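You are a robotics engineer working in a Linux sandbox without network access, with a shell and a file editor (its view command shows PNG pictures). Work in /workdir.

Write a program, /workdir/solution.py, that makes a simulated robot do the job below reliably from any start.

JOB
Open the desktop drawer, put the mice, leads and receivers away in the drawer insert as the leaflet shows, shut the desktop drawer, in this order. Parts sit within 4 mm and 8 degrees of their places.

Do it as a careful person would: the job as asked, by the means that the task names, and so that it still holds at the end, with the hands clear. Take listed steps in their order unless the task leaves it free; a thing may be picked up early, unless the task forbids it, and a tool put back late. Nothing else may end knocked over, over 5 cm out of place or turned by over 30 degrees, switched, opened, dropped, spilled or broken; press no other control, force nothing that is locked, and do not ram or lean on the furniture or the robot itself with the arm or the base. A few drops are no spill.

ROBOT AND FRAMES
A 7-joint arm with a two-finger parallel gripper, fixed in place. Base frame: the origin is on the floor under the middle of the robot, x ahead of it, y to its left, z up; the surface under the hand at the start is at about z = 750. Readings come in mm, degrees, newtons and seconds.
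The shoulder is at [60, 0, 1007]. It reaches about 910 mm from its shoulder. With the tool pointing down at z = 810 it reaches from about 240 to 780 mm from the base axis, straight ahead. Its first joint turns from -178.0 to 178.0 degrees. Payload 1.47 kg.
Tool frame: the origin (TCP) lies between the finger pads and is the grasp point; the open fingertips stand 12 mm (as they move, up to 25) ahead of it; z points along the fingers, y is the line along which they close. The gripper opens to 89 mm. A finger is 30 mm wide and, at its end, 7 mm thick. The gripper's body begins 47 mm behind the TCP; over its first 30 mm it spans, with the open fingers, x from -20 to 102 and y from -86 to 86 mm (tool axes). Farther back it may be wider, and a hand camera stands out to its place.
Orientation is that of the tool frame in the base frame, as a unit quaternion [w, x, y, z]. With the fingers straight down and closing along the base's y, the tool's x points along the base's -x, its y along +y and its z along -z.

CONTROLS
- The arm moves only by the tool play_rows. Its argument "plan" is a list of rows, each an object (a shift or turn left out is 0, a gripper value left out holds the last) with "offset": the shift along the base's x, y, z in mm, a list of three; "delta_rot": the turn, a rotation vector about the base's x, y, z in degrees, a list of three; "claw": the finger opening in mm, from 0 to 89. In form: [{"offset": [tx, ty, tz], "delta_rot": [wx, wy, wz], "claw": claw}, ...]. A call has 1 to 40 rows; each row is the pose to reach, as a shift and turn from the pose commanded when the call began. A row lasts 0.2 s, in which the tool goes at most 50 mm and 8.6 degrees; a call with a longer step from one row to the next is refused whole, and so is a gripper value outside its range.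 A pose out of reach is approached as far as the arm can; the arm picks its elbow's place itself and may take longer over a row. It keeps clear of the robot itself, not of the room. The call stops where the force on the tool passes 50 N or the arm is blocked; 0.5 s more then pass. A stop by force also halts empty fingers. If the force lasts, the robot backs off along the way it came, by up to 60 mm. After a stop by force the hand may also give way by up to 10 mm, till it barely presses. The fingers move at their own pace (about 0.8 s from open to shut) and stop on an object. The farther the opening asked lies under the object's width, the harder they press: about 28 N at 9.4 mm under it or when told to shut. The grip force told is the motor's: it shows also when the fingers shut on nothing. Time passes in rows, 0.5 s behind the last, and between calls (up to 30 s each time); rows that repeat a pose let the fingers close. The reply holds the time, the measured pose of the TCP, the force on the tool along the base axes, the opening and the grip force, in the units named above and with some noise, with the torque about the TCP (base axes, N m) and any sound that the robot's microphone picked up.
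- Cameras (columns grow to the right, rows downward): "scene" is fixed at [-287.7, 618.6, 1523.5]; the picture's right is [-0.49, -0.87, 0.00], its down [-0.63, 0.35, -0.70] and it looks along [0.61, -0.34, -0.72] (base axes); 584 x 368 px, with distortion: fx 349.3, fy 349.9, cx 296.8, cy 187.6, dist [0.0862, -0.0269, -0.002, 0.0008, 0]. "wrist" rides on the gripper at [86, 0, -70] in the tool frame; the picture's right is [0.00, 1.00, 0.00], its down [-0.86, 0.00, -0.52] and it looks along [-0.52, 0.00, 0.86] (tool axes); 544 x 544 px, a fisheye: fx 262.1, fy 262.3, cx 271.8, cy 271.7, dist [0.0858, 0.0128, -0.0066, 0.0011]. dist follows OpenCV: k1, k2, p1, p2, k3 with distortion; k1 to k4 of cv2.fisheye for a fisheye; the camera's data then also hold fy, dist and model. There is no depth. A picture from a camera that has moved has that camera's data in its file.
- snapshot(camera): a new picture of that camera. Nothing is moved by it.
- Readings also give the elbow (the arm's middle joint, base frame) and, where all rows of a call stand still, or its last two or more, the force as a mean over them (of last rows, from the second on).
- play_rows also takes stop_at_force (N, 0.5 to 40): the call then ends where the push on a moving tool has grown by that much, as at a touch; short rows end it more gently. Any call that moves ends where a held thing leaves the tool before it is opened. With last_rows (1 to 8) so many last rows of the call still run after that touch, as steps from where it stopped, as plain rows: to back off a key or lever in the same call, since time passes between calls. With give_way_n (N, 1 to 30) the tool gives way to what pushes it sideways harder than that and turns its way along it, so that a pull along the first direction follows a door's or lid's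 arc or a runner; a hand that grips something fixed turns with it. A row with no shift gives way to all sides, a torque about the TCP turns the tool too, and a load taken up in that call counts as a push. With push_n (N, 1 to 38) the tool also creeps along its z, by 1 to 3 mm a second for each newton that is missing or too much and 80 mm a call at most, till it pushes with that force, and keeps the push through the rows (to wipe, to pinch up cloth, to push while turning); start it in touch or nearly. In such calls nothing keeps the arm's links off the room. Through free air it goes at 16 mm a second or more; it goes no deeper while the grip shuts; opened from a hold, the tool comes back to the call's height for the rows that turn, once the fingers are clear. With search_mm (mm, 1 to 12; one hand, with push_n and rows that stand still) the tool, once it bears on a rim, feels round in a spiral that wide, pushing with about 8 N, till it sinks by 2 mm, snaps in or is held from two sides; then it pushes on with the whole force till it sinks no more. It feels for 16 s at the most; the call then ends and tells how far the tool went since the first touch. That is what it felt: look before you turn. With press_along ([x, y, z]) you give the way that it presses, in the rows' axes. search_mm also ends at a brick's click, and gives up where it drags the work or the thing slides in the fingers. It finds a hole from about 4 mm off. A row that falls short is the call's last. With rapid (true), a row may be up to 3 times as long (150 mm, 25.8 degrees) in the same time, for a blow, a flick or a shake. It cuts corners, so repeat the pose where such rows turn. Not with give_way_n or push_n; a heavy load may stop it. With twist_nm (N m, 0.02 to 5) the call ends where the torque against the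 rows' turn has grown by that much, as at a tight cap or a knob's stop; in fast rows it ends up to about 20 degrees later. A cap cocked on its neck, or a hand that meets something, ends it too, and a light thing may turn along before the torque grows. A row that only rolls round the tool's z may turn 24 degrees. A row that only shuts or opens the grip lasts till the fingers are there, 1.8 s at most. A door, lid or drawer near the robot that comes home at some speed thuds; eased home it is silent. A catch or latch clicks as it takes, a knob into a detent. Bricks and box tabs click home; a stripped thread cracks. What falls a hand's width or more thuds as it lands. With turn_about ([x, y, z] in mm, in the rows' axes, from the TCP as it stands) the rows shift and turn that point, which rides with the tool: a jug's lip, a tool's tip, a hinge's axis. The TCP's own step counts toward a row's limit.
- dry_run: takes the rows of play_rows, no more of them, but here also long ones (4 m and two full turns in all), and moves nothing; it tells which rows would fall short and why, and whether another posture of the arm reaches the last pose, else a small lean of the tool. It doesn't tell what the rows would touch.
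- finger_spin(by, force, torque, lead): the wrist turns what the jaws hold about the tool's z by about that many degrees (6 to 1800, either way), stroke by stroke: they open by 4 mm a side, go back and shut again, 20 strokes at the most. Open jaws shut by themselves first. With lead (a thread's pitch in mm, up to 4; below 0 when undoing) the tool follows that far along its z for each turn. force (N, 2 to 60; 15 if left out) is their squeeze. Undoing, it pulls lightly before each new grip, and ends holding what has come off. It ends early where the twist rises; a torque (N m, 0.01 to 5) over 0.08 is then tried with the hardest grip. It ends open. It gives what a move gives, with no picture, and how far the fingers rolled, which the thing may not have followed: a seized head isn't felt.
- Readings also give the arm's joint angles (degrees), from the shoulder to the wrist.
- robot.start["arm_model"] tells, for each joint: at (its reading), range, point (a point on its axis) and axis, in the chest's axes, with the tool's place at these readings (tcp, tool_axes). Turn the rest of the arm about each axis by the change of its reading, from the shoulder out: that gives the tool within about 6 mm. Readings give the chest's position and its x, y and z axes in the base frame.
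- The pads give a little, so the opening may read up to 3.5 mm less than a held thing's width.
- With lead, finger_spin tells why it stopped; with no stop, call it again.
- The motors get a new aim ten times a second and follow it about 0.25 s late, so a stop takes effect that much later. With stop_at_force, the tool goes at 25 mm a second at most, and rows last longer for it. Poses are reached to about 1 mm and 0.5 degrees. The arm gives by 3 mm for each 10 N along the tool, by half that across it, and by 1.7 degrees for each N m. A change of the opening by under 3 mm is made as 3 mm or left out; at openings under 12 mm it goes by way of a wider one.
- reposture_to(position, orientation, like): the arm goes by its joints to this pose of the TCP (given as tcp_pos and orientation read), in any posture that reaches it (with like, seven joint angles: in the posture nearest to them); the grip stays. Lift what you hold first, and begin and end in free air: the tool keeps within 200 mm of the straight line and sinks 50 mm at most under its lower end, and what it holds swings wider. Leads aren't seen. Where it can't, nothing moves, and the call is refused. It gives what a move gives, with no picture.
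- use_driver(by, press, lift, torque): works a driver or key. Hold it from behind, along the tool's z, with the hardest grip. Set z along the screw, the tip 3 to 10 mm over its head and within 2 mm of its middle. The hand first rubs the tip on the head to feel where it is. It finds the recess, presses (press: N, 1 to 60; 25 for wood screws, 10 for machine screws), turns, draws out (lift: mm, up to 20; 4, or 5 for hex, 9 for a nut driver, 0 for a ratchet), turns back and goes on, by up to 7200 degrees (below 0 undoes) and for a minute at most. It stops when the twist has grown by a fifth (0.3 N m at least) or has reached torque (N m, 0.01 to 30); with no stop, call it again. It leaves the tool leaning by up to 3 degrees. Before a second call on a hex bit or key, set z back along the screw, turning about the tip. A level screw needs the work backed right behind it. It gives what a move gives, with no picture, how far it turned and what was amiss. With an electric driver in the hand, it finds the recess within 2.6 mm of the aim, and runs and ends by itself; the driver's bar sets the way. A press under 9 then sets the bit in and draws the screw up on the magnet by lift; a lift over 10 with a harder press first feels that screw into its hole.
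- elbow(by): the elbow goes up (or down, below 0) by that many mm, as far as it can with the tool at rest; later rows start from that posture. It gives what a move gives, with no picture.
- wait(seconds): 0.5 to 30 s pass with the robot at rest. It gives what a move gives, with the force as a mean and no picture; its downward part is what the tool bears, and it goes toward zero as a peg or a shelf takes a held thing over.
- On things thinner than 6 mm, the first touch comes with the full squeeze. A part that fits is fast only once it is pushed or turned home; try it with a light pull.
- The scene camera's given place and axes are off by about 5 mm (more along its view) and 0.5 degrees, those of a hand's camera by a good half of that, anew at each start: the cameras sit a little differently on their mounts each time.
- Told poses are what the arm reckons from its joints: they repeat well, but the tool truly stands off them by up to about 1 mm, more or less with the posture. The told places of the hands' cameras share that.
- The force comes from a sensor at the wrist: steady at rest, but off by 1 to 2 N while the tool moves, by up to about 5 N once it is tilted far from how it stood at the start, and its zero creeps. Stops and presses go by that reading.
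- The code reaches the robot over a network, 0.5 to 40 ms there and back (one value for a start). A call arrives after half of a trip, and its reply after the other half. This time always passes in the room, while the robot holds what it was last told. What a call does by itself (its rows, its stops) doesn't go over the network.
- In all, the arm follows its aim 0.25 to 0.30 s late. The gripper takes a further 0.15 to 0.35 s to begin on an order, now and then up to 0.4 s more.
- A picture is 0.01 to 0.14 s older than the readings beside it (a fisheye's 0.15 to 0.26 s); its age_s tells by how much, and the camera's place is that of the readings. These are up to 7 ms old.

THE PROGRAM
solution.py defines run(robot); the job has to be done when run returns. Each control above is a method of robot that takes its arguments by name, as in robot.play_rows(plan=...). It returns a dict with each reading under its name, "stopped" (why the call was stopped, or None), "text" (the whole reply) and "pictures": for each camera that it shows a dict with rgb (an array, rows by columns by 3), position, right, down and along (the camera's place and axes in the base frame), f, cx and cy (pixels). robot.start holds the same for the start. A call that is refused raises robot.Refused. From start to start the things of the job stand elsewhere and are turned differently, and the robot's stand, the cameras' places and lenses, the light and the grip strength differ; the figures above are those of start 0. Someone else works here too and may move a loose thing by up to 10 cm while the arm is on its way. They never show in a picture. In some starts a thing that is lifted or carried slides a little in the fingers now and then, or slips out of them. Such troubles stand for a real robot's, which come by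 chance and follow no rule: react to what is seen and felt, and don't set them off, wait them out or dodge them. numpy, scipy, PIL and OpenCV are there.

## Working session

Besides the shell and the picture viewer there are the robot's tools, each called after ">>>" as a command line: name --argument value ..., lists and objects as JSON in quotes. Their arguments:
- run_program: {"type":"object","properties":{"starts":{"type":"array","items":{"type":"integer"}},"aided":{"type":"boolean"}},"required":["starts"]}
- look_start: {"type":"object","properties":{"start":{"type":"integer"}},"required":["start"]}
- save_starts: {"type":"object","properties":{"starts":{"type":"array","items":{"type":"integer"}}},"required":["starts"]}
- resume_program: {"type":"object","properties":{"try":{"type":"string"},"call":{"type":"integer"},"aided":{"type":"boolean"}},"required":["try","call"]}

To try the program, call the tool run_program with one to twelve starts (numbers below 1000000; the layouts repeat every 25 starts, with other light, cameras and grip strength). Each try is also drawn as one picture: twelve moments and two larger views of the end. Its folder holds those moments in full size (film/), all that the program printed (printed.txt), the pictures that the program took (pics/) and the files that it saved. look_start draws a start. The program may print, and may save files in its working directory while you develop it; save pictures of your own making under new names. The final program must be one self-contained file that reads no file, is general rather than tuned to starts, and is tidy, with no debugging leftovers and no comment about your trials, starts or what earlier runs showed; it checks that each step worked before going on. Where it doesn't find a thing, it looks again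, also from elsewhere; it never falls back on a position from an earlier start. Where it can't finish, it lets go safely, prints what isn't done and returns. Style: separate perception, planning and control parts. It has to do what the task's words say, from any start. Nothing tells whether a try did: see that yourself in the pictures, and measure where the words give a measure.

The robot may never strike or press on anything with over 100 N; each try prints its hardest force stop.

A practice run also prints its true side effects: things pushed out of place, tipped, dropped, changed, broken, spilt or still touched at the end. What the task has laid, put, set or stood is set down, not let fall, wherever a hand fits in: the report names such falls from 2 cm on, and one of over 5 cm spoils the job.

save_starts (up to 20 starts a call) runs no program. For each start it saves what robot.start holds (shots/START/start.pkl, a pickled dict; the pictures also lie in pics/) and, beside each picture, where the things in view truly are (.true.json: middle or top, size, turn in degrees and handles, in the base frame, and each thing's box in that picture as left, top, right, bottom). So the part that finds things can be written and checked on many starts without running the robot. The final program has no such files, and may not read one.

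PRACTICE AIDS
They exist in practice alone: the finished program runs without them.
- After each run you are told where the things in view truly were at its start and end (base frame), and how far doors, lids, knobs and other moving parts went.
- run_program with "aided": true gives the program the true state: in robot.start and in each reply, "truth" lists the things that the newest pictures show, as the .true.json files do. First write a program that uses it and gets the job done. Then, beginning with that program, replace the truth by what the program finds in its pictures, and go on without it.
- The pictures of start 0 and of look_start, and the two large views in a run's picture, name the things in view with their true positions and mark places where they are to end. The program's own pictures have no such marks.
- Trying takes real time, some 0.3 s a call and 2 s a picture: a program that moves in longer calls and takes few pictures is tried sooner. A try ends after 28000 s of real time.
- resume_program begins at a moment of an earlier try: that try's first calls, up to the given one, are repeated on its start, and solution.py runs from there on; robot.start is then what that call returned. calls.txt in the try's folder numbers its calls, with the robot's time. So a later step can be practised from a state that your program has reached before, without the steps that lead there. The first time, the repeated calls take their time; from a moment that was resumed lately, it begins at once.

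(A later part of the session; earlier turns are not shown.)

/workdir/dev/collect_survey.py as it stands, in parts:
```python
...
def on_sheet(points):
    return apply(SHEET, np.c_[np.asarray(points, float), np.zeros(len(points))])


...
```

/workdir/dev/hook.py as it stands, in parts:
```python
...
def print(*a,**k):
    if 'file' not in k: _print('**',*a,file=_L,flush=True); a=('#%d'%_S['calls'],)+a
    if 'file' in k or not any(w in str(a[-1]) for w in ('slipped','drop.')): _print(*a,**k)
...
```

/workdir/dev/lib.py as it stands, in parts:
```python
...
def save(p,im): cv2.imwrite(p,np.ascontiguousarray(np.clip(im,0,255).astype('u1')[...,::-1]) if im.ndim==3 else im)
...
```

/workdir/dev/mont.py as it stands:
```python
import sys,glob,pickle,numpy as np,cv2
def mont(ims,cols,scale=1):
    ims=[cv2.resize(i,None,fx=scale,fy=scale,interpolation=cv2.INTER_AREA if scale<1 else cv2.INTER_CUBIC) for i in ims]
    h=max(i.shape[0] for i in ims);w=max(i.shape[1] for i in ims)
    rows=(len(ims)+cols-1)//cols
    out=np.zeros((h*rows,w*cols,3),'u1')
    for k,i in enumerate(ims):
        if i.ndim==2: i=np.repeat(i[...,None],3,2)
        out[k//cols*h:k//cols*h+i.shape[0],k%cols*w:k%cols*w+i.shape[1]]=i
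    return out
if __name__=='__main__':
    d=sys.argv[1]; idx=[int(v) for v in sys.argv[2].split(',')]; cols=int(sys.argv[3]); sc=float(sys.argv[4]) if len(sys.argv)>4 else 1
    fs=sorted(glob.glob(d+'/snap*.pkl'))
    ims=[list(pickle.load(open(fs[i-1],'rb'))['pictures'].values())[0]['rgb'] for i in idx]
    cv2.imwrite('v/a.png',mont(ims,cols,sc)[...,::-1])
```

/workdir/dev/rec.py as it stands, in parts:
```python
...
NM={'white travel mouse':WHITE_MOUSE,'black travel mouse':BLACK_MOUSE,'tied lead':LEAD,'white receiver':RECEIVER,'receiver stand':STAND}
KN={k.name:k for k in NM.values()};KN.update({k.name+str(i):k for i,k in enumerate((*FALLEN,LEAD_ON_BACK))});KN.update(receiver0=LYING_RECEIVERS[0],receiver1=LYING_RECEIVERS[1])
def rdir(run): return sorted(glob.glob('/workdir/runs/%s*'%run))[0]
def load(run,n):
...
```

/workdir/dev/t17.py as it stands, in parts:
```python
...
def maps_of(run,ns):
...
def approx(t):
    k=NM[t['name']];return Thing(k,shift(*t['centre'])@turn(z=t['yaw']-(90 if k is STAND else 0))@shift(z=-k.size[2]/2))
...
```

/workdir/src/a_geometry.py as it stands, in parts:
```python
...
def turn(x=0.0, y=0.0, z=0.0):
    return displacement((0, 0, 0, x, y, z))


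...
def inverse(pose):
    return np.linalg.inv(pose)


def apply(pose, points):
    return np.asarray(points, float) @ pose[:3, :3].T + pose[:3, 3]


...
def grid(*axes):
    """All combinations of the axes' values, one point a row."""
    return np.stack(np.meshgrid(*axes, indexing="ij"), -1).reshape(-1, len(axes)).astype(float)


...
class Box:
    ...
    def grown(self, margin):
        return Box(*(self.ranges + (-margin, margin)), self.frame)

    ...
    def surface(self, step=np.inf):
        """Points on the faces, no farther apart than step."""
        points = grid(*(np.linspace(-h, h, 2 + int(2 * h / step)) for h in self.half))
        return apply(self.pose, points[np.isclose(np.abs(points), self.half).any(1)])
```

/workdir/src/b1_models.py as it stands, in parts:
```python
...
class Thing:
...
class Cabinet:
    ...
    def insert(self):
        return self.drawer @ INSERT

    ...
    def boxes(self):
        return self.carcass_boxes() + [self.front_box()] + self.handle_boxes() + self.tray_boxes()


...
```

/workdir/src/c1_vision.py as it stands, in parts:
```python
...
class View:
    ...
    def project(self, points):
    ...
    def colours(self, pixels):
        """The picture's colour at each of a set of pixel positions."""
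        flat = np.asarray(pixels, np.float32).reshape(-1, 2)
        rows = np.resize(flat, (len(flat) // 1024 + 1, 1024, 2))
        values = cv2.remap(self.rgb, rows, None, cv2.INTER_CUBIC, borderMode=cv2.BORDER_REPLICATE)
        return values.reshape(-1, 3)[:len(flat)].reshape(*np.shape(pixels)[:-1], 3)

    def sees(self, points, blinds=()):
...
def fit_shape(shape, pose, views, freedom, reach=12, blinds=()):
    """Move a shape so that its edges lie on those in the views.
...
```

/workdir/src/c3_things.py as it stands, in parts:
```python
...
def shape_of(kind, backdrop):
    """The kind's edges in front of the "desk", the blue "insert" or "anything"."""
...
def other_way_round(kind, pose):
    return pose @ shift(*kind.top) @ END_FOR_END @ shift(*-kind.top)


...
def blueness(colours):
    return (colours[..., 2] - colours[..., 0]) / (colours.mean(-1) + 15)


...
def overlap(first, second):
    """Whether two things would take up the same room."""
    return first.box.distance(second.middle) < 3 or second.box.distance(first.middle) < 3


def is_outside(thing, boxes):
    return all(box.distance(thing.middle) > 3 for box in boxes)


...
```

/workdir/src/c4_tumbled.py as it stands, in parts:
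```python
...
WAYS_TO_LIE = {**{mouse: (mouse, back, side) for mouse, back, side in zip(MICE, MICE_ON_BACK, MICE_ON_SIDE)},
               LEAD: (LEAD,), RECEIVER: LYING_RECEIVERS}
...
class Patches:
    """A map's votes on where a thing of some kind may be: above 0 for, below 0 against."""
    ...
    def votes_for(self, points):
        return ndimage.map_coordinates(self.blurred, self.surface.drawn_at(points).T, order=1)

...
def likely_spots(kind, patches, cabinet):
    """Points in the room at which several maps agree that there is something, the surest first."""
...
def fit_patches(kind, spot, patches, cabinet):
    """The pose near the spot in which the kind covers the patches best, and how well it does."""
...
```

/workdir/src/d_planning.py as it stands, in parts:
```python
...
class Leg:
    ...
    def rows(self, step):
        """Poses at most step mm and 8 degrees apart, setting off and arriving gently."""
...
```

View /tmp/o.png

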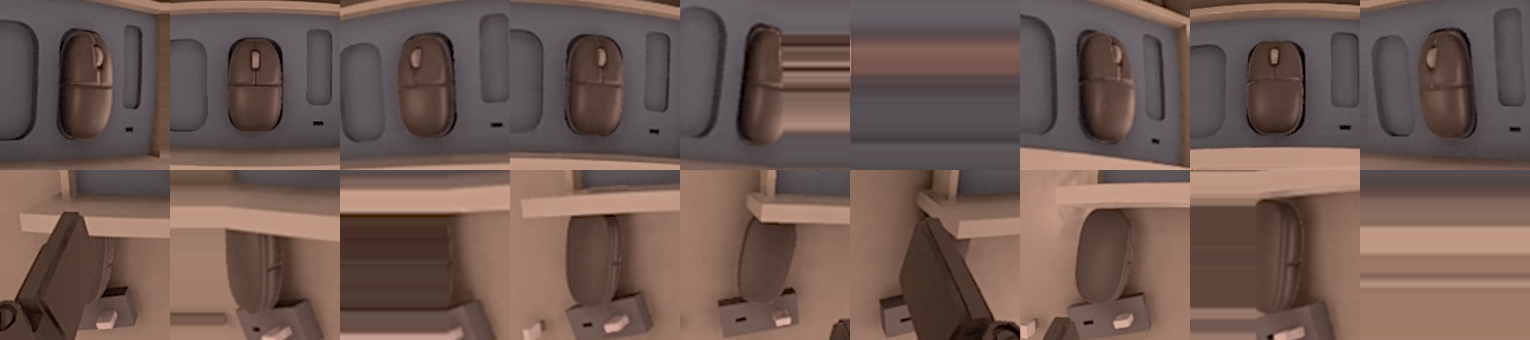

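```bash
cd /workdir/dev; cat > t26.py <<'E'
from t17 import *
run=sys.argv[1];ns=eval(sys.argv[2]);kind=eval(sys.argv[3])
rs,c,desk,ins,T=maps_of(run,ns);C=inverse(c.pose)
known=[approx(t) for t in T if NM[t['name']] is not kind or (t['tilt']<2 and not (len(sys.argv)>4 and np.linalg.norm(apply(C,t['centre'])[:2]-eval(sys.argv[4]))<20))]
print('true',[(apply(C,t['centre']).round(),t['tilt']) for t in T if NM[t['name']] is kind])
walls=c.boxes()[:-1]
for maps in (ins,desk[2:]+ins):
  patches=[Patches(s,kind,known,[w.grown(1) for w in walls]) for s in maps]
  for spot in itertools.islice(likely_spots(kind,patches,c),3):
    telling=[p for p in patches if abs(p.votes_for(spot[None])[0])>0.02]
    views=sorted({p.surface.view for p in telling},key=lambda v:np.linalg.norm(v.eye-spot))[:4]
    print('spot',apply(C,spot).round(),[round(float(p.votes_for(spot[None])[0]),1) for p in patches])
    for way in WAYS_TO_LIE[kind]:
        pose,cover=fit_patches(way,spot,telling,c)
        for start in (pose,other_way_round(way,pose)):
            fit=fit_shape(shape_of(way,'anything'),start,views,(3,3,3,6,4,4),6,walls);th=Thing(way,fit.pose)
            print('  ',way.rotation[1],'cover %.2f sup %.2f seen %.2f'%(cover,fit.support,fit.seen),apply(C,th.middle).round(),'tilt',round(np.degrees(np.arccos(min(1,(fit.pose@turn(*way.rotation))[2,2])))),is_outside(th,walls),any(overlap(th,o) for o in known))
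if len(sys.argv)>5:
  ims=[]
  for s in ins+desk[2:]:
    if s.backdrop=='insert': ims.append(np.vstack([s.dark.T[::-1],s.light.T[::-1]])*255)
  save('/tmp/o.png',np.hstack(ims))
E
python t26.py 034_start111 "range(58,67)" BLACK_MOUSE "(126,-72)" 1; sed -n 1,70p ../src/b0_shapes.py | grep -n "_LEFT" | head; cat ../src/c1_vision.py | sed -n 60,132p
```

```text
true [(array([-240., -213.,   16.]), 174), (array([125., -75.,  34.]), 0)]
spot [ 128. -115.   12.] [0.2, 0.1, -0.0, 0.2, 0.2, 0.0, 0.3, 0.2, -0.0]
   0 cover 0.15 sup 0.12 seen 0.70 [ 125. -167.   47.] tilt 23 False False
   0 cover 0.15 sup 0.07 seen 0.63 [ 127. -165.   48.] tilt 29 False False
   180 cover 0.19 sup 0.04 seen 0.81 [ 119. -160.   54.] tilt 135 False False
   180 cover 0.19 sup 0.04 seen 0.80 [ 117. -160.   55.] tilt 136 False False
   90 cover 0.14 sup 0.05 seen 0.78 [ 132. -164.   51.] tilt 132 False False
   90 cover 0.14 sup 0.04 seen 0.77 [ 135. -165.   48.] tilt 51 False False
spot [-232. -211.    4.] [0.1, 0.8, 0.9, 0.0, 0.8, 1.0, 0.0, 0.0, 0.0, 0.0, 0.0, 0.0, 0.0, 0.0, 0.0, 0.0]
   0 cover 3.43 sup 0.23 seen 0.77 [-239. -213.   25.] tilt 5 True False
   0 cover 3.43 sup 0.17 seen 0.87 [-238. -215.   18.] tilt 14 True False
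   180 cover 3.31 sup 0.37 seen 0.75 [-240. -213.   15.] tilt 176 True False
   180 cover 3.31 sup 0.33 seen 0.76 [-240. -213.   15.] tilt 176 True False
   90 cover 3.18 sup 0.32 seen 0.74 [-242. -215.   15.] tilt 151 True False
   90 cover 3.18 sup 0.34 seen 0.78 [-238. -213.   22.] tilt 34 True False
spot [-232. -187.   60.] [0.0, 0.5, 0.6, -0.1, 0.8, 0.0, 0.0, 0.0, 0.0, 0.0, 0.0, 0.0, 0.0, 0.0, 0.0, 0.0]
   0 cover 2.33 sup 0.24 seen 0.66 [-239. -212.   25.] tilt 5 True False
   0 cover 2.33 sup 0.22 seen 0.68 [-240. -214.   24.] tilt 7 True False
   180 cover 2.33 sup 0.40 seen 0.62 [-239. -213.   15.] tilt 174 True False
   180 cover 2.33 sup 0.36 seen 0.63 [-240. -215.   15.] tilt 172 True False
   90 cover 2.22 sup 0.38 seen 0.64 [-238. -213.   22.] tilt 34 True False
   90 cover 2.22 sup 0.34 seen 0.59 [-242. -214.   15.] tilt 152 True False
spot [-272. -259.    4.] [0.0, 0.5, 0.1, 0.0, 0.3, 0.5, 0.0, 0.0, 0.0, 0.0, 0.0, 0.0, 0.0, 0.0, 0.0, 0.0]
   0 cover 3.14 sup 0.20 seen 0.71 [-241. -219.   24.] tilt 2 True False
   0 cover 3.14 sup 0.20 seen 0.70 [-240. -216.   25.] tilt 4 True False
   180 cover 2.96 sup 0.39 seen 0.64 [-241. -213.   15.] tilt 168 True False
   180 cover 2.96 sup 0.35 seen 0.65 [-242. -215.   14.] tilt 165 True False
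   90 cover 2.79 sup 0.33 seen 0.66 [-244. -215.   15.] tilt 147 True False
   90 cover 2.79 sup 0.37 seen 0.66 [-238. -214.   22.] tilt 36 True False
8:DARK_LEFT = (1 / 3, 1 / 3, 1 / 3)
9:MUCH_DARKER_LEFT = (0.14, 0.14, 0.14)  # too little weight for the soft rim of a shadow
10:DARK_BLUISH_LEFT = (0.6, 0.35, -0.5)
11:LIGHT_LEFT = (-1 / 3, -1 / 3, -1 / 3)
12:BLUE_LEFT = (1, 0, -1)
13:GREY_LEFT = (-1, 0, 0.6)  # with blue or black on the right
14:BLACK_LEFT = (-0.3, 0, 0.7)  # with blue or something light on the right
42:    return [(corners - left, DARK_LEFT), ((corners + left)[::-1], DARK_LEFT)]
        values = cv2.remap(self.rgb, rows, None, cv2.INTER_CUBIC, borderMode=cv2.BORDER_REPLICATE)
        return values.reshape(-1, 3)[:len(flat)].reshape(*np.shape(pixels)[:-1], 3)

    def sees(self, points, blinds=()):
        pixels = self.project(points)
        height, width = self.rgb.shape[:2]
        seen = ((pixels > 3) & (pixels < (width - 4, height - 4))).all(-1)
        if self.fisheye:
            seen &= np.linalg.norm(pixels - self.centre, axis=-1) < 0.57 * width
        for box in (*self.blinds, *blinds):
            seen &= ~box.hides(self.eye, points)
        return seen


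@dataclass
class Fit:
    pose: np.ndarray
    support: float  # share of the visible edge points that lie on an edge of the picture
    seen: float     # share of the shape's edge points that are visible


def edge_candidates(view, pixels, normals, contrast, reach):
    """Offsets along each normal at which the picture has an edge, and each edge's weight."""
    steps = np.arange(-reach - 1, reach + 1.1, 0.5)
    line = pixels[:, None] + normals[:, None] * steps[:, None]
    aside = normals[:, None, ::-1] * (1, -1)
    profile = sum(view.colours(line + k * aside) for k in (-1, 0, 1)) / 3
    slope = profile[:, 2:] - profile[:, :-2]
    strength = (slope * contrast[:, None]).sum(-1)
    before, middle, after = strength[:, :-2], strength[:, 1:-1], strength[:, 2:]
    peak = (middle > before) & (middle >= after) & (middle > 0)
    fine = 0.25 * (before - after) / np.minimum(before - 2 * middle + after, -1e-6)
    relative = middle / (profile[:, 2:-2].mean(-1) + 30)
    return steps[2:-2] + fine * peak, peak * np.minimum(relative / 0.06, 3) ** 2


def observe(edges, pose, view, reach, blinds):
    """For each visible edge point: how it moves in the picture with the pose, and its candidates."""
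    seen = view.sees(apply(pose, edges.points), blinds)
    points, contrast = edges.points[seen], edges.contrast[seen]
    pixels = view.project(apply(pose, points))
    tangents = unit(view.project(apply(pose, points + 0.1 * edges.tangents[seen])) - pixels)
    normals = tangents[:, ::-1] * (-1, 1)
    moved = [view.project(apply(pose @ displacement(step), points)) for step in np.eye(6) * 0.01]
    rates = np.stack([((m - pixels) * normals).sum(1) / 0.01 for m in moved], 1)
    return rates, *edge_candidates(view, pixels, normals, contrast, reach), seen


def fit_shape(shape, pose, views, freedom, reach=12, blinds=()):
    """Move a shape so that its edges lie on those in the views.

    freedom holds the expected errors of the pose along and about the shape's own axes (0 holds
    one fixed); reach is how far, in pixels, an edge may lie from where the pose puts it.
    """
    freedom = np.array(freedom, float)
    change, support, seen = np.zeros(6), np.zeros(1), np.zeros(1)
    for span in (reach, max(reach // 2, 3), 3):
        now = pose @ displacement(change * freedom)
        parts = [observe(shape.edges(apply(inverse(now), view.eye)), now, view, span, blinds)
                 for view in views]
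        rates, offsets, weights, seen = (np.concatenate(part) for part in zip(*parts))
        if len(rates) < 8:
            return Fit(pose, 0.0, 0.0)
        rates, step = rates * freedom, np.zeros(6)
        for spread in np.geomspace(span * 0.6, 0.7, 8):
            likely = weights * np.exp(-0.5 * ((offsets - (rates @ step)[:, None]) / spread) ** 2)
            total = likely.sum(1)
            target = (likely * offsets).sum(1) / (total + 1e-9)
            support = total / (total + 0.5)
            weighted = rates.T * support / spread ** 2
            step = np.linalg.solve(weighted @ rates + np.eye(6), weighted @ target - change)
        change += step
    return Fit(pose @ displacement(change * freedom), float(support.mean()), float(seen.mean()))[ WARN:0@15.234] global loadsave.cpp:1063 imwrite_ Unsupported depth image for selected encoder is fallbacked to CV_8U.
```

View /tmp/o.png

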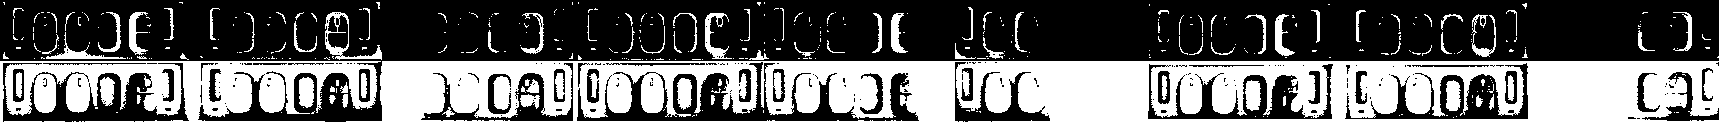

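```bash
cd /workdir; sed -n 1,58p src/c1_vision.py; cat src/c2_cabinet.py; sed -n 95,143p src/e_control.py; ls runs | tr '\n' ' ' | cut -c1-2500 | sed 's/_start/:/g'; du -sh runs; df -h /workdir | tail -1
```

```text
# ======================================================================================
# Perception: pictures, and fitting a shape's edges to them
# ======================================================================================


def told_camera_pose(picture):
    axes = np.stack([picture["right"], picture["down"], picture["along"]], axis=1)
    pose = shift(*picture["position"])
    pose[:3, :3] = Rotation.from_matrix(axes).as_matrix()
    return pose


def sharpened(picture):
    """The picture with soft edges made about as steep as those of a sharp camera."""
    rgb = np.asarray(picture["rgb"], np.float32)
    grey = cv2.blur(rgb.mean(-1), (1, 3))
    slope, rise = np.abs(grey[:, 4:-2] - grey[:, 2:-4]) / 2, np.abs(grey[:, 6:] - grey[:, :-6])
    edges = (rise >= np.percentile(rise, 98)) & (slope == ndimage.maximum_filter1d(slope, 7, axis=1))
    steepness = max(np.median(slope[edges] / np.maximum(rise[edges], 1)), 0.1)
    amount = np.clip((0.42 / steepness) ** 2 - 1, 0, 1.5)
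    return dict(picture, rgb=rgb + amount * (rgb - cv2.GaussianBlur(rgb, (0, 0), 1.5)))


class View:
    """A picture, the pose of its camera, and the boxes that block its sight."""

    def __init__(self, picture, pose, blinds=()):
        self.picture = picture
        self.rgb = np.asarray(picture["rgb"], np.float32)
        self.pose = pose
        self.eye = pose[:3, 3]
        self.to_camera = inverse(pose)
        self.blinds = list(blinds)
        self.fisheye = picture.get("model") == "fisheye"
        self.centre = np.array([picture["cx"], picture["cy"]])
        self.focal = np.array([picture["f"], picture.get("fy", picture["f"])])

    def project(self, points):
        x, y, z = np.moveaxis(apply(self.to_camera, points), -1, 0)
        k = self.picture.get("dist", (0,) * 5)
        if self.fisheye:
            radius = np.hypot(x, y) + 1e-9
            angle = np.arctan2(radius, z)
            scale = angle * np.polyval([k[3], k[2], k[1], k[0], 1], angle ** 2) / radius
            plane = x * scale, y * scale
        else:
            x, y = (np.clip(c / np.maximum(z, 1), -1.5, 1.5) for c in (x, y))
            r2 = x * x + y * y
            scale = np.polyval([k[4], k[1], k[0], 1], r2)
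            plane = (x * scale + 2 * k[2] * x * y + k[3] * (r2 + 2 * x * x),
                     y * scale + 2 * k[3] * x * y + k[2] * (r2 + 2 * y * y))
        return np.stack(plane, -1) * self.focal + self.centre

    def colours(self, pixels):
        """The picture's colour at each of a set of pixel positions."""
        flat = np.asarray(pixels, np.float32).reshape(-1, 2)


# ---- The hand's camera


def find_camera_mount(pictures, told_mount):
    """The camera's pose in the tool frame, from where the open hand shows in its pictures."""
    to_camera = inverse(told_mount)
    lines = [(apply(to_camera, half), contrast) for corners, contrast in HAND_EDGES
             for half in (corners, np.multiply(corners, (1, -1, 1))[::-1])]
    blend = dict(pictures[0], rgb=np.mean([picture["rgb"] for picture in pictures], axis=0))
    shape, views = Shape(lines, step=1.5), [View(blend, IDENTITY)]
    fits = [fit_shape(shape, shift(z=z), views, (2, 2, 5, 0.25, 0.25, 0.25), reach=24)
            for z in (0, -5, 5)]
    best = max(fits, key=lambda fit: fit.support)
    return told_mount @ inverse(best.pose) if best.support > 0.7 else None


# ---- The leaflet and the cabinet


def on_sheet(points):
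    return apply(SHEET, np.c_[np.asarray(points, float), np.zeros(len(points))])


def leaflet_pattern():
    """Points spread over the sheet, and how light each of them is."""
    width, height = SHEET_SIZE
    image = np.ones((height, width), np.float32)
    for drawings, tone in ((LEAFLET_DARK_DRAWINGS, 0.3), (LEAFLET_PALE_DRAWINGS, 0.65)):
        for corners in drawings:
            cv2.fillPoly(image, [np.add(corners, (width / 2, 0)).astype(np.int32)], tone)
    image = cv2.GaussianBlur(image, (0, 0), 7)
    points = grid(np.arange(-190, 191, 20), np.arange(14, 230, 18))
    return on_sheet(points), image[points[:, 1].astype(int), points[:, 0].astype(int) + width // 2]


def guess_leaflet(view):
    """The pose at which the leaflet's pattern matches the view best, and how well, from 0 to 1."""
    points, tones = leaflet_pattern()
    soft = View(dict(view.picture, rgb=cv2.GaussianBlur(view.rgb, (0, 0), 2)), view.pose, view.blinds)

    def match(places):
        cos, sin = np.cos(np.radians(places[:, 2:])), np.sin(np.radians(places[:, 2:]))
        world = np.stack(np.broadcast_arrays(
            places[:, :1] + cos * points[:, 0] - sin * points[:, 1],
            places[:, 1:2] + sin * points[:, 0] + cos * points[:, 1],
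            DESK_HEIGHT + CABINET_TOP + points[:, 2]), -1)
        seen = soft.sees(world)
        share = seen / np.maximum(seen.sum(1, keepdims=True), 1)
        grey = soft.colours(soft.project(world)).mean(-1)
        a, b = (v - (v * share).sum(1, keepdims=True) for v in (grey, tones))
        spread = ((a * a * share).sum(1) + 30) * ((b * b * share).sum(1) + 1e-3)
        return (a * b * share).sum(1) / np.sqrt(spread) * np.minimum(seen.mean(1) / 0.7, 1)

    spots = grid(*[np.arange(-1000, 1001, 18)] * 2)
    spots = spots[np.abs(np.linalg.norm(spots, axis=1) - 720) < 200]
    spots = spots[view.sees(np.c_[spots, np.full(len(spots), DESK_HEIGHT + 2 * CABINET_TOP)])]
    if not len(spots):
        return IDENTITY, 0.0
    facing = np.degrees(np.arctan2(spots[:, 1], spots[:, 0])) - 90
    rounds = [np.c_[spots, facing + askew] for askew in range(-24, 25, 6)]
    places = np.vstack(rounds)[np.argsort(np.concatenate([match(r) for r in rounds]))[-12:]]
    for step in (8, 4, 2):
        places = (places[:, None] + grid(*[(-step, 0, step)] * 3) * (1, 1, 0.3)).reshape(-1, 3)
        places = places[np.argsort(match(places))[-12:]]
    x, y, yaw = places[-1]
    return shift(x, y, DESK_HEIGHT + CABINET_TOP) @ turn(z=yaw), float(match(places[-1:])[0])


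def fit_leaflet(pose, views):
    drawings = LEAFLET_DARK_DRAWINGS + LEAFLET_PALE_DRAWINGS[:2]
    shape = Shape([(on_sheet(corners + corners[:1]), DARK_LEFT) for corners in drawings], step=6)
    fits = [fit_shape(shape, pose @ shift(x, y), views, (15, 15, 0, 0, 0, 3), reach=16)
            for x, y in ((0, 0), (-15, 0), (15, 0), (0, -15), (0, 15))]
    best = max(fits, key=lambda fit: fit.support)
    return best.pose if best.support > 0.65 else None


def read_leaflet(pose, view):
    """The kinds of mice from left to right, as the leaflet's view from above shows them."""
    patches = np.array([apply(pose, on_sheet(grid((-3, 0, 3), (-3, 0, 3)) + spot))
                        for spot in LEAFLET_MICE])
    if not view.sees(patches).all():
        return None
    tones = view.colours(view.project(patches)).mean((1, 2))
    order = np.sort(tones)
    if order[2] < 1.4 * order[1]:
        return None
    return [WHITE_MOUSE if tone > order[1] else BLACK_MOUSE for tone in tones]


def front_shape():
    """The shut cabinet's front: panel, seam, sides and handle."""
    w, top = HALF_FRONT - 0.5, CABINET_TOP - 1
    _, y, z = HANDLE
    ring = [(4.5 * np.cos(a), 4.5 * np.sin(a)) for a in np.radians(np.arange(0, 360, 30))]
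    bar = np.array([(x, y + a, z + b) for x in (-48, 48) for a, b in ring])
    outline = [(-w, 130, top), (-w, 1, top), (-w, 1, 1), (w, 1, 1), (w, 1, top), (w, 130, top)]
    return Shape([(outline, LIGHT_LEFT), ([(w, 18.5, top), (-w, 18.5, top)], LIGHT_LEFT)],
                 [(bar, LIGHT_LEFT)], step=5)


def fit_cabinet(guess, views):
    """The pose of the shut cabinet, from a guess that may be some centimetres off."""
    fits = [fit_shape(front_shape(), guess @ shift(x, y), views, (10, 6, 0, 0, 0, 2), reach=8)
            for x, y in grid(np.arange(-45, 46, 15), (0, -10))]
    best = max(fits, key=lambda fit: fit.support)
    return best.pose if best.support > 0.5 else None
        if abs(opening - self.opening) > 2:
            self.call("play_rows", self.aim, plan=[{"claw": float(opening)}] * 3)

    def shut_on(self, width):
        """Shut the fingers. True if they have stopped on something about this wide, or of any width."""
        self.call("play_rows", self.aim, plan=[{"claw": float(max((width or 0) - SQUEEZE, 0))}] * 3)
        return self.holds_something if width is None else -4.5 < self.opening - width < 3

    def keep_elbow_up(self):
        if abs(self.twist) > 25:
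            with contextlib.suppress(Refused):
                self.call("elbow", self.aim, by=200)

    def reposture(self, pose, swivel=0):
        """Go to the pose by the joints, in the wanted posture or else in any."""
        x, y, z, w = Rotation.from_matrix(pose[:3, :3]).as_quat().tolist()
        goal = dict(position=pose[:3, 3].tolist(), orientation=[w, x, y, z])
        try:
            self.call("reposture_to", like=[float(angle) for angle in joints_for(pose, swivel)], **goal)
        except Refused:
            self.call("reposture_to", **goal)


class Cameras:
    """Takes pictures and makes views of them."""

    def __init__(self, robot, arm):
        self.robot, self.arm = robot, arm
        self.mount = inverse(arm.pose) @ told_camera_pose(robot.start["pictures"]["wrist"])

    def picture(self, camera):
        return sharpened(self.robot.snapshot(camera=camera)["pictures"][camera])

    def scene(self):
        picture = self.picture("scene")
        return View(picture, told_camera_pose(picture))

    def wrist(self):
        hand = [box.grown(1).placed(self.arm.pose)
                for box in (*finger_boxes(self.arm.opening), HAND_BODY)]
        return View(self.picture("wrist"), self.arm.pose @ self.mount, hand)

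    def calibrate(self, views):
        """Find how the hand's camera sits, from its views with open fingers; gives them corrected."""
        mount = find_camera_mount([view.picture for view in views], self.mount)
        if mount is None:
            return views
        change, self.mount = inverse(self.mount) @ mount, mount
        return [View(view.picture, view.pose @ change, view.blinds) for view in views]
002:1 004:2 005:22 006:22 007:17 008:22 009:13 009:17 009:24 010:22 011:0 012:0 012:19 012:22 012:7 013:0 014:16 014:17 014:19 014:2 014:22 014:7 015:1 015:10 015:11 015:12 015:14 015:15 015:3 015:4 015:5 015:6 015:8 015:9 016:19 016:2 016:7 016:9 017:9 018:9 019:22 019:9 020:9 021:100 021:101 021:103 021:9 022:100 023:100 024:100 025:100 026:7 027:7 028:7 029:7 030:104 030:105 030:106 030:108 030:109 030:110 030:111 030:112 030:113 030:114 030:115 030:116 031:117 031:118 031:120 031:121 031:123 031:124 032:100 032:107 032:116 033:100 033:101 033:103 033:105 033:108 033:111 034:100 034:101 034:103 034:105 034:108 034:111 
5.4G	runs
/dev/vda        252G  6.9G   75G   9% /
```

```bash
cd /workdir/dev; cat > t27.py <<'E'
from rec import *
import re
runs=sorted(os.path.basename(d) for d in glob.glob('/workdir/runs/0[1-3]*'))
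seen={}
for run in runs:
    s=int(run.split('start')[1])
    if int(run[:3])>=14 and os.path.exists('/workdir/runs/%s/p020.pkl'%run): seen[s]=run
out=[];ims=[]
for s,run in sorted(seen.items()):
    try:
        r2=load(run+'/'[:0],2)
        for n in range(6,30):
            r=load(run,n)
            if 'check_drawer' in r['who']: break
        else: continue
    except Exception as e: continue
    if not r['state']: continue
    c=r['world'].cabinet;v=r['view']
    col=lambda v,P:np.median(v.colours(v.project(P[v.sees(P)])),axis=0)
    paper=col(r2['view'],apply(c.leaflet,on_sheet(grid(range(-190,190,10),range(100,140,5)))))
    top=col(v,apply(c.pose,grid(range(-240,240,10),[22],[87])))
    ins=col(v,apply(c.insert,grid(range(-230,230,5),(58,62,66),[0])))
    desk=col(r2['view'],apply(c.pose,grid(range(-400,400,20),range(-330,-60,20),[0])))
    f=lambda a:'%3d %.2f %.2f'%(a[1],a[0]/a[1],a[2]/a[1])
    out.append((s,run,paper,ins,desk))
    ims.append(cv2.resize(np.clip(v.rgb,0,255),(150,150),interpolation=cv2.INTER_AREA))
pickle.dump(out,open('/tmp/col.pkl','wb'))
A=np.array([[o[2],o[3],o[4]] for o in out])
for i,nm in enumerate(('paper','insert','desk')):
    a=A[:,i];print(nm,'G',np.percentile(a[:,1],[0,50,100]),'R/G',np.percentile(a[:,0]/a[:,1],[0,10,50,90,100]),'B/G',np.percentile(a[:,2]/a[:,1],[0,10,50,90,100]))
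for i,nm in ((1,'insert'),(2,'desk')):
    a=A[:,i]/A[:,0];print(nm+'/paper','G',np.percentile(a[:,1],[0,50,100]),'R/G',np.percentile(a[:,0]/a[:,1],[0,10,50,90,100]),'B/G',np.percentile(a[:,2]/a[:,1],[0,10,50,90,100]))
print(len(out),'blueness',sorted((round(float(blueness(o[3])),2),o[0]) for o in out)[:8])
ims+=[ims[0]*0]*(-len(ims)%11)
save('/tmp/o.png',np.vstack([np.hstack(ims[i:i+11]) for i in range(0,len(ims),11)]))
E
sed -i "s#glob.glob('/workdir/runs/%s\*'%run))\[0\]#glob.glob('/workdir/runs/%s'%run) or glob.glob('/workdir/runs/%s*'%run))[0]#" rec.py; python t27.py
```

```text
paper G [nan nan nan] R/G [nan nan nan nan nan] B/G [nan nan nan nan nan]
insert G [51.1  72.83 88.67] R/G [0.6  0.7  0.74 0.77 1.14] B/G [1.05 1.22 1.26 1.34 1.42]
desk G [ 74.19 116.35 139.96] R/G [0.85 0.97 1.02 1.06 1.53] B/G [0.76 0.88 0.93 0.99 1.04]
insert/paper G [nan nan nan] R/G [nan nan nan nan nan] B/G [nan nan nan nan nan]
desk/paper G [nan nan nan] R/G [nan nan nan nan nan] B/G [nan nan nan nan nan]
29 blueness [(-0.06, 111), (0.33, 114), (0.34, 105), (0.38, 109), (0.39, 16), (0.39, 113), (0.4, 108), (0.41, 120)]
numpy/_core/fromnumeric.py:3860: RuntimeWarning: Mean of empty slice.
  return _methods._mean(a, axis=axis, dtype=dtype,
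numpy/_core/_methods.py:136: RuntimeWarning: invalid value encountered in divide
  ret = um.true_divide(
```

View /tmp/o.png

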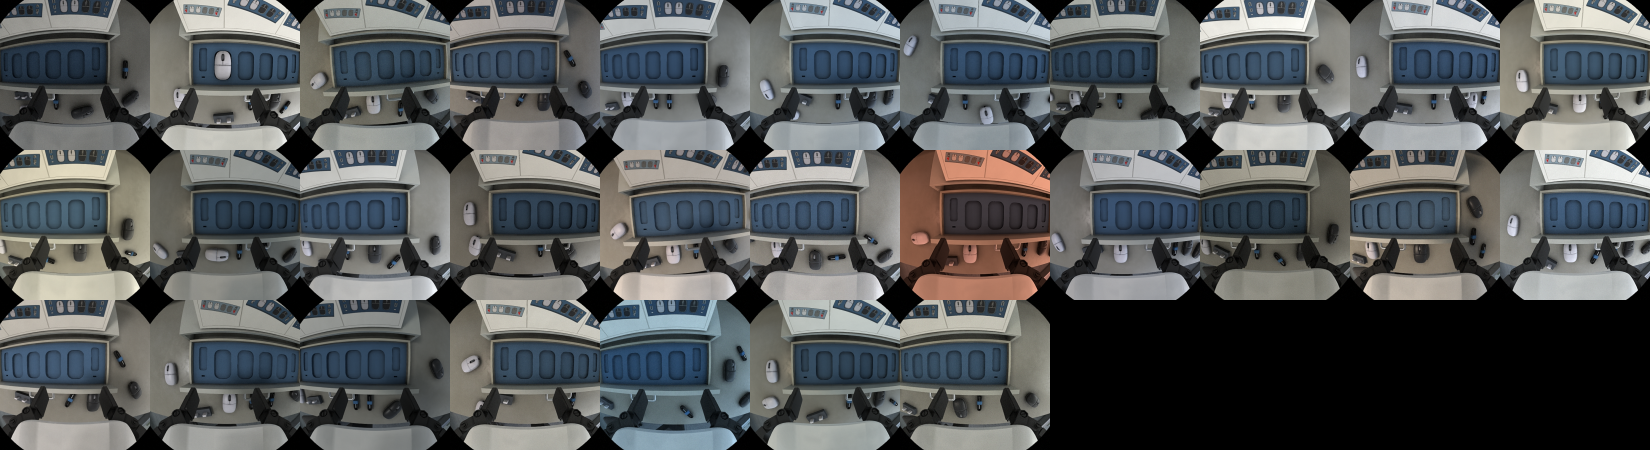

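>>> save_starts --starts '[125,126,127,128,129,130,131,132,133,134,135,136,137,138,139,140,141,142,143,144]'

```text
shots/125: start.pkl, pics/000_scene.true.json, pics/000_wrist.true.json
shots/126: start.pkl, pics/000_scene.true.json, pics/000_wrist.true.json
shots/127: start.pkl, pics/000_scene.true.json, pics/000_wrist.true.json
shots/128: start.pkl, pics/000_scene.true.json, pics/000_wrist.true.json
shots/129: start.pkl, pics/000_scene.true.json, pics/000_wrist.true.json
shots/130: start.pkl, pics/000_scene.true.json, pics/000_wrist.true.json
shots/131: start.pkl, pics/000_scene.true.json, pics/000_wrist.true.json
shots/132: start.pkl, pics/000_scene.true.json, pics/000_wrist.true.json
shots/133: start.pkl, pics/000_scene.true.json, pics/000_wrist.true.json
shots/134: start.pkl, pics/000_scene.true.json, pics/000_wrist.true.json
shots/135: start.pkl, pics/000_scene.true.json, pics/000_wrist.true.json
shots/136: start.pkl, pics/000_scene.true.json, pics/000_wrist.true.json
shots/137: start.pkl, pics/000_scene.true.json, pics/000_wrist.true.json
shots/138: start.pkl, pics/000_scene.true.json, pics/000_wrist.true.json
shots/139: start.pkl, pics/000_scene.true.json, pics/000_wrist.true.json
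shots/140: start.pkl, pics/000_scene.true.json, pics/000_wrist.true.json
shots/141: start.pkl, pics/000_scene.true.json, pics/000_wrist.true.json
shots/142: start.pkl, pics/000_scene.true.json, pics/000_wrist.true.json
shots/143: start.pkl, pics/000_scene.true.json, pics/000_wrist.true.json
shots/144: start.pkl, pics/000_scene.true.json, pics/000_wrist.true.json
```

>>> save_starts --starts '[145,146,147,148,149,150,151,152,153,154,155,156,157,158,159,160,161,162,163,164]'

```text
shots/145: start.pkl, pics/000_scene.true.json, pics/000_wrist.true.json
shots/146: start.pkl, pics/000_scene.true.json, pics/000_wrist.true.json
shots/147: start.pkl, pics/000_scene.true.json, pics/000_wrist.true.json
shots/148: start.pkl, pics/000_scene.true.json, pics/000_wrist.true.json
shots/149: start.pkl, pics/000_scene.true.json, pics/000_wrist.true.json
shots/150: start.pkl, pics/000_scene.true.json, pics/000_wrist.true.json
shots/151: start.pkl, pics/000_scene.true.json, pics/000_wrist.true.json
shots/152: start.pkl, pics/000_scene.true.json, pics/000_wrist.true.json
shots/153: start.pkl, pics/000_scene.true.json, pics/000_wrist.true.json
shots/154: start.pkl, pics/000_scene.true.json, pics/000_wrist.true.json
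shots/155: start.pkl, pics/000_scene.true.json, pics/000_wrist.true.json
shots/156: start.pkl, pics/000_scene.true.json, pics/000_wrist.true.json
shots/157: start.pkl, pics/000_scene.true.json, pics/000_wrist.true.json
shots/158: start.pkl, pics/000_scene.true.json, pics/000_wrist.true.json
shots/159: start.pkl, pics/000_scene.true.json, pics/000_wrist.true.json
shots/160: start.pkl, pics/000_scene.true.json, pics/000_wrist.true.json
shots/161: start.pkl, pics/000_scene.true.json, pics/000_wrist.true.json
shots/162: start.pkl, pics/000_scene.true.json, pics/000_wrist.true.json
shots/163: start.pkl, pics/000_scene.true.json, pics/000_wrist.true.json
shots/164: start.pkl, pics/000_scene.true.json, pics/000_wrist.true.json
```

```bash
cd /workdir/dev; cat > t28.py <<'E'
from lib import *
ims=[];sc=[];rows=[]
for s in sorted(int(os.path.basename(d)) for d in glob.glob('/workdir/shots/*')):
    r=pickle.load(open('/workdir/shots/%d/start.pkl'%s,'rb'));w=r['pictures']['wrist']['rgb'].astype('f4');c=r['pictures']['scene']['rgb']
    b=np.median(w[440:500,200:340].reshape(-1,3),0);g=w[440:500,200:340].mean(-1);noise=np.std(g-cv2.GaussianBlur(g,(0,0),2))
    rows.append((s,b[1],b[0]/b[1],b[2]/b[1],noise,np.median(c)))
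    if s>=125:
        im=np.vstack([cv2.resize(w,(110,110),interpolation=cv2.INTER_AREA),cv2.resize(c,(110,69),interpolation=cv2.INTER_AREA)]).astype('u1');cv2.putText(im,str(s),(2,12),0,.45,(255,255,0));ims.append(im)
A=np.array(rows);print(len(A));print(np.percentile(A[:,1:],[0,5,50,95,100],axis=0))
print(A[(abs(A[:,2]-1)>.12)|(abs(A[:,3]-1)>.14)|(A[:,1]<100)|(A[:,1]>215)])
ims+=[ims[0]*0]*(-len(ims)%14)
save('/tmp/o.png',np.vstack([np.hstack(ims[i:i+14]) for i in range(0,len(ims),14)]))
E
python t28.py
```

```text
65
[[ 90.     0.91   0.93   2.38  74.  ]
 [110.4    0.93   0.96   2.59  82.  ]
 [145.     0.98   1.01   6.08 102.  ]
 [196.6    1.03   1.08  12.02 124.6 ]
 [225.     1.08   1.15  13.49 129.  ]]
[[  7.   161.     0.96   1.15   6.04 123.  ]
 [138.    90.     1.01   0.97   2.52  84.  ]
 [163.   225.     1.     0.99  10.66 129.  ]]
```

View /tmp/o.png

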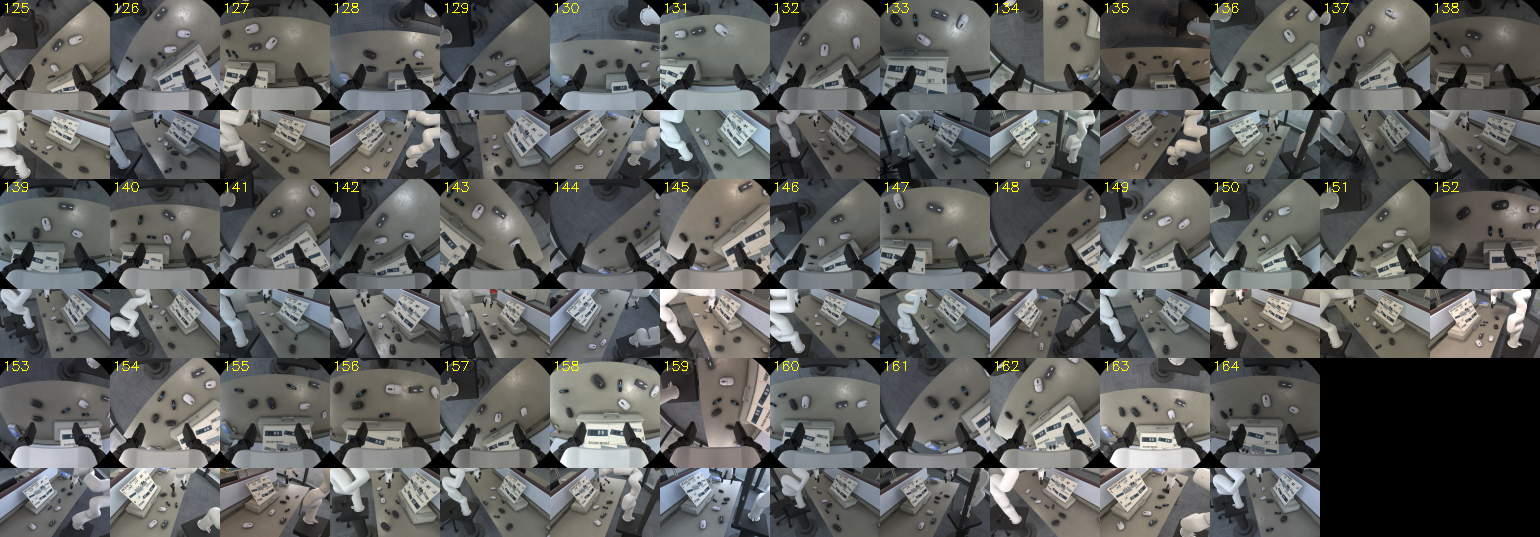

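```bash
cd /workdir/dev; cat > t29.py <<'E'
from lib import *
for run in sorted(os.path.basename(d) for d in glob.glob('/workdir/runs/0[1-3]*')):
    if int(run[:3])<14: continue
    fs=sorted(glob.glob('/workdir/runs/%s/p[0-9]*.pkl'%run));A=[]
    for f in fs[1::3]:
        p=pickle.load(open(f,'rb'))['picture']
        if p.get('model')!='fisheye': continue
        b=np.median(p['rgb'][440:500,200:340].reshape(-1,3),0);A.append((b[1],b[0]/b[1],b[2]/b[1]))
    if len(A)<3: continue
    A=np.array(A)
    if np.abs(A[:,1:]-1).max()>.13 or A[:,0].max()>1.7*A[:,0].min() or A[:,0].max()>240: print(run,' '.join('%d/%.2f/%.2f'%tuple(a) for a in A[::max(len(A)//5,1)]))
E
python t29.py
```

```text
014_start16 170/1.04/0.98 119/1.01/1.01 106/0.98/1.06 118/1.02/0.99 110/1.02/0.97 109/1.00/1.01
014_start17 186/0.97/1.04 114/0.96/1.04 144/0.97/1.03 184/0.96/1.05 120/0.96/1.03 114/0.96/1.03
014_start19 184/0.95/1.02 135/0.96/1.02 164/0.91/1.09 184/0.95/1.03 163/0.94/1.03 137/0.93/1.07
016_start2 147/0.99/0.99 176/0.98/1.02 136/0.99/1.02 160/0.98/1.02 138/0.99/0.98 131/0.98/0.99
016_start7 165/0.99/0.96 142/1.01/0.96 159/1.00/0.96 152/0.99/0.96 91/1.00/0.93 145/0.99/0.98
021_start100 145/0.97/0.99 151/0.97/0.99 132/0.97/0.99 144/0.97/0.99 158/0.96/1.03
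021_start103 196/0.97/1.02 168/0.96/1.03 174/0.97/1.01 215/0.97/1.04 120/0.97/1.00 134/0.96/1.04
021_start9 172/0.99/0.97 96/0.97/0.95 116/0.97/0.97 153/0.93/1.04 141/0.94/1.00 153/0.97/0.97 161/0.98/0.97
025_start100 122/0.98/0.97 204/0.96/1.02 128/0.97/0.98 211/0.96/1.02 150/0.97/0.99 156/0.97/0.99
030_start105 200/1.02/0.91 165/1.02/0.90 183/1.02/0.90 160/1.01/0.89 175/1.02/0.90 140/1.03/0.88
030_start108 126/1.02/0.96 130/1.01/0.96 118/1.01/0.94 128/1.01/0.97 99/0.99/0.99
030_start110 193/1.02/0.98 145/1.02/1.00 145/1.02/0.98 148/1.00/0.99 225/0.99/1.04 182/1.02/0.98
030_start111 118/1.47/0.82 74/1.50/0.80 87/1.49/0.79 85/1.47/0.82 98/1.47/0.81 99/1.48/0.81
030_start113 155/1.01/0.94 146/1.00/0.94 130/1.01/0.93 173/1.00/0.97 146/1.00/0.97 106/1.01/0.92
030_start114 201/1.06/0.94 103/1.09/0.87 136/0.99/0.99 113/1.04/0.95 120/1.07/0.91 146/1.04/0.94
031_start121 87/0.78/1.18 121/0.83/1.06 80/0.82/1.10 139/0.85/1.06 114/0.79/1.17 135/0.84/1.06
031_start124 146/0.99/0.95 122/1.01/0.94 131/1.01/0.93 137/0.99/0.99 155/0.99/0.95 147/0.99/0.95
032_start100 145/0.97/0.99 118/0.97/0.97 157/0.97/0.99 145/0.97/1.00 148/0.96/1.01 117/0.97/0.97
032_start107 168/0.99/0.99 140/1.00/1.00 155/0.99/1.00 140/1.00/1.00 165/0.99/0.96 91/0.99/0.99
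032_start116 201/1.02/0.98 118/1.01/0.97 122/1.01/0.98 194/1.03/0.98 171/1.02/0.97 131/1.02/0.97
034_start100 146/0.97/0.99 135/0.96/0.99 146/0.97/0.99 150/0.96/1.00 141/0.96/1.00 161/0.98/0.99
034_start101 217/1.00/0.99 163/0.99/0.99 169/0.99/0.98 180/1.00/0.98 165/0.98/1.02 177/0.98/1.02
034_start103 196/0.97/1.02 177/0.98/1.02 182/0.97/1.01 182/0.97/1.03 125/0.96/1.03
034_start105 200/1.02/0.91 169/1.02/0.91 188/1.02/0.90 195/1.02/0.91 155/1.01/0.91 141/1.02/0.89
034_start108 128/1.02/0.96 130/1.01/0.96 127/0.99/0.98 132/1.00/0.98 137/1.01/0.96
034_start111 118/1.46/0.82 83/1.47/0.81 109/1.46/0.82 102/1.47/0.82 108/1.46/0.81
```

>>> save_starts --starts '[111,121]'

```text
shots/111: start.pkl, pics/000_scene.true.json, pics/000_wrist.true.json
shots/121: start.pkl, pics/000_scene.true.json, pics/000_wrist.true.json
```

```bash
cd /workdir/dev; cat > /tmp/a.py <<'E'
import sys;sys.path.insert(0,'/workdir/dev')
from lib import *
rows=[]
for s,run in ((111,'034_start111'),(121,'031_start121')):
    r=pickle.load(open('/workdir/shots/%d/start.pkl'%s,'rb'))
    ps=[r['pictures']['wrist']['rgb'],r['pictures']['scene']['rgb']]+[pickle.load(open('/workdir/runs/%s/p%03d.pkl'%(run,n),'rb'))['picture']['rgb'] for n in (1,2,3,20)]
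    rows.append(np.hstack([cv2.resize(p,(170,150),interpolation=cv2.INTER_AREA) for p in ps]))
save('/tmp/o.png',np.vstack(rows))
E
python /tmp/a.py
```

```text
(no output)
```

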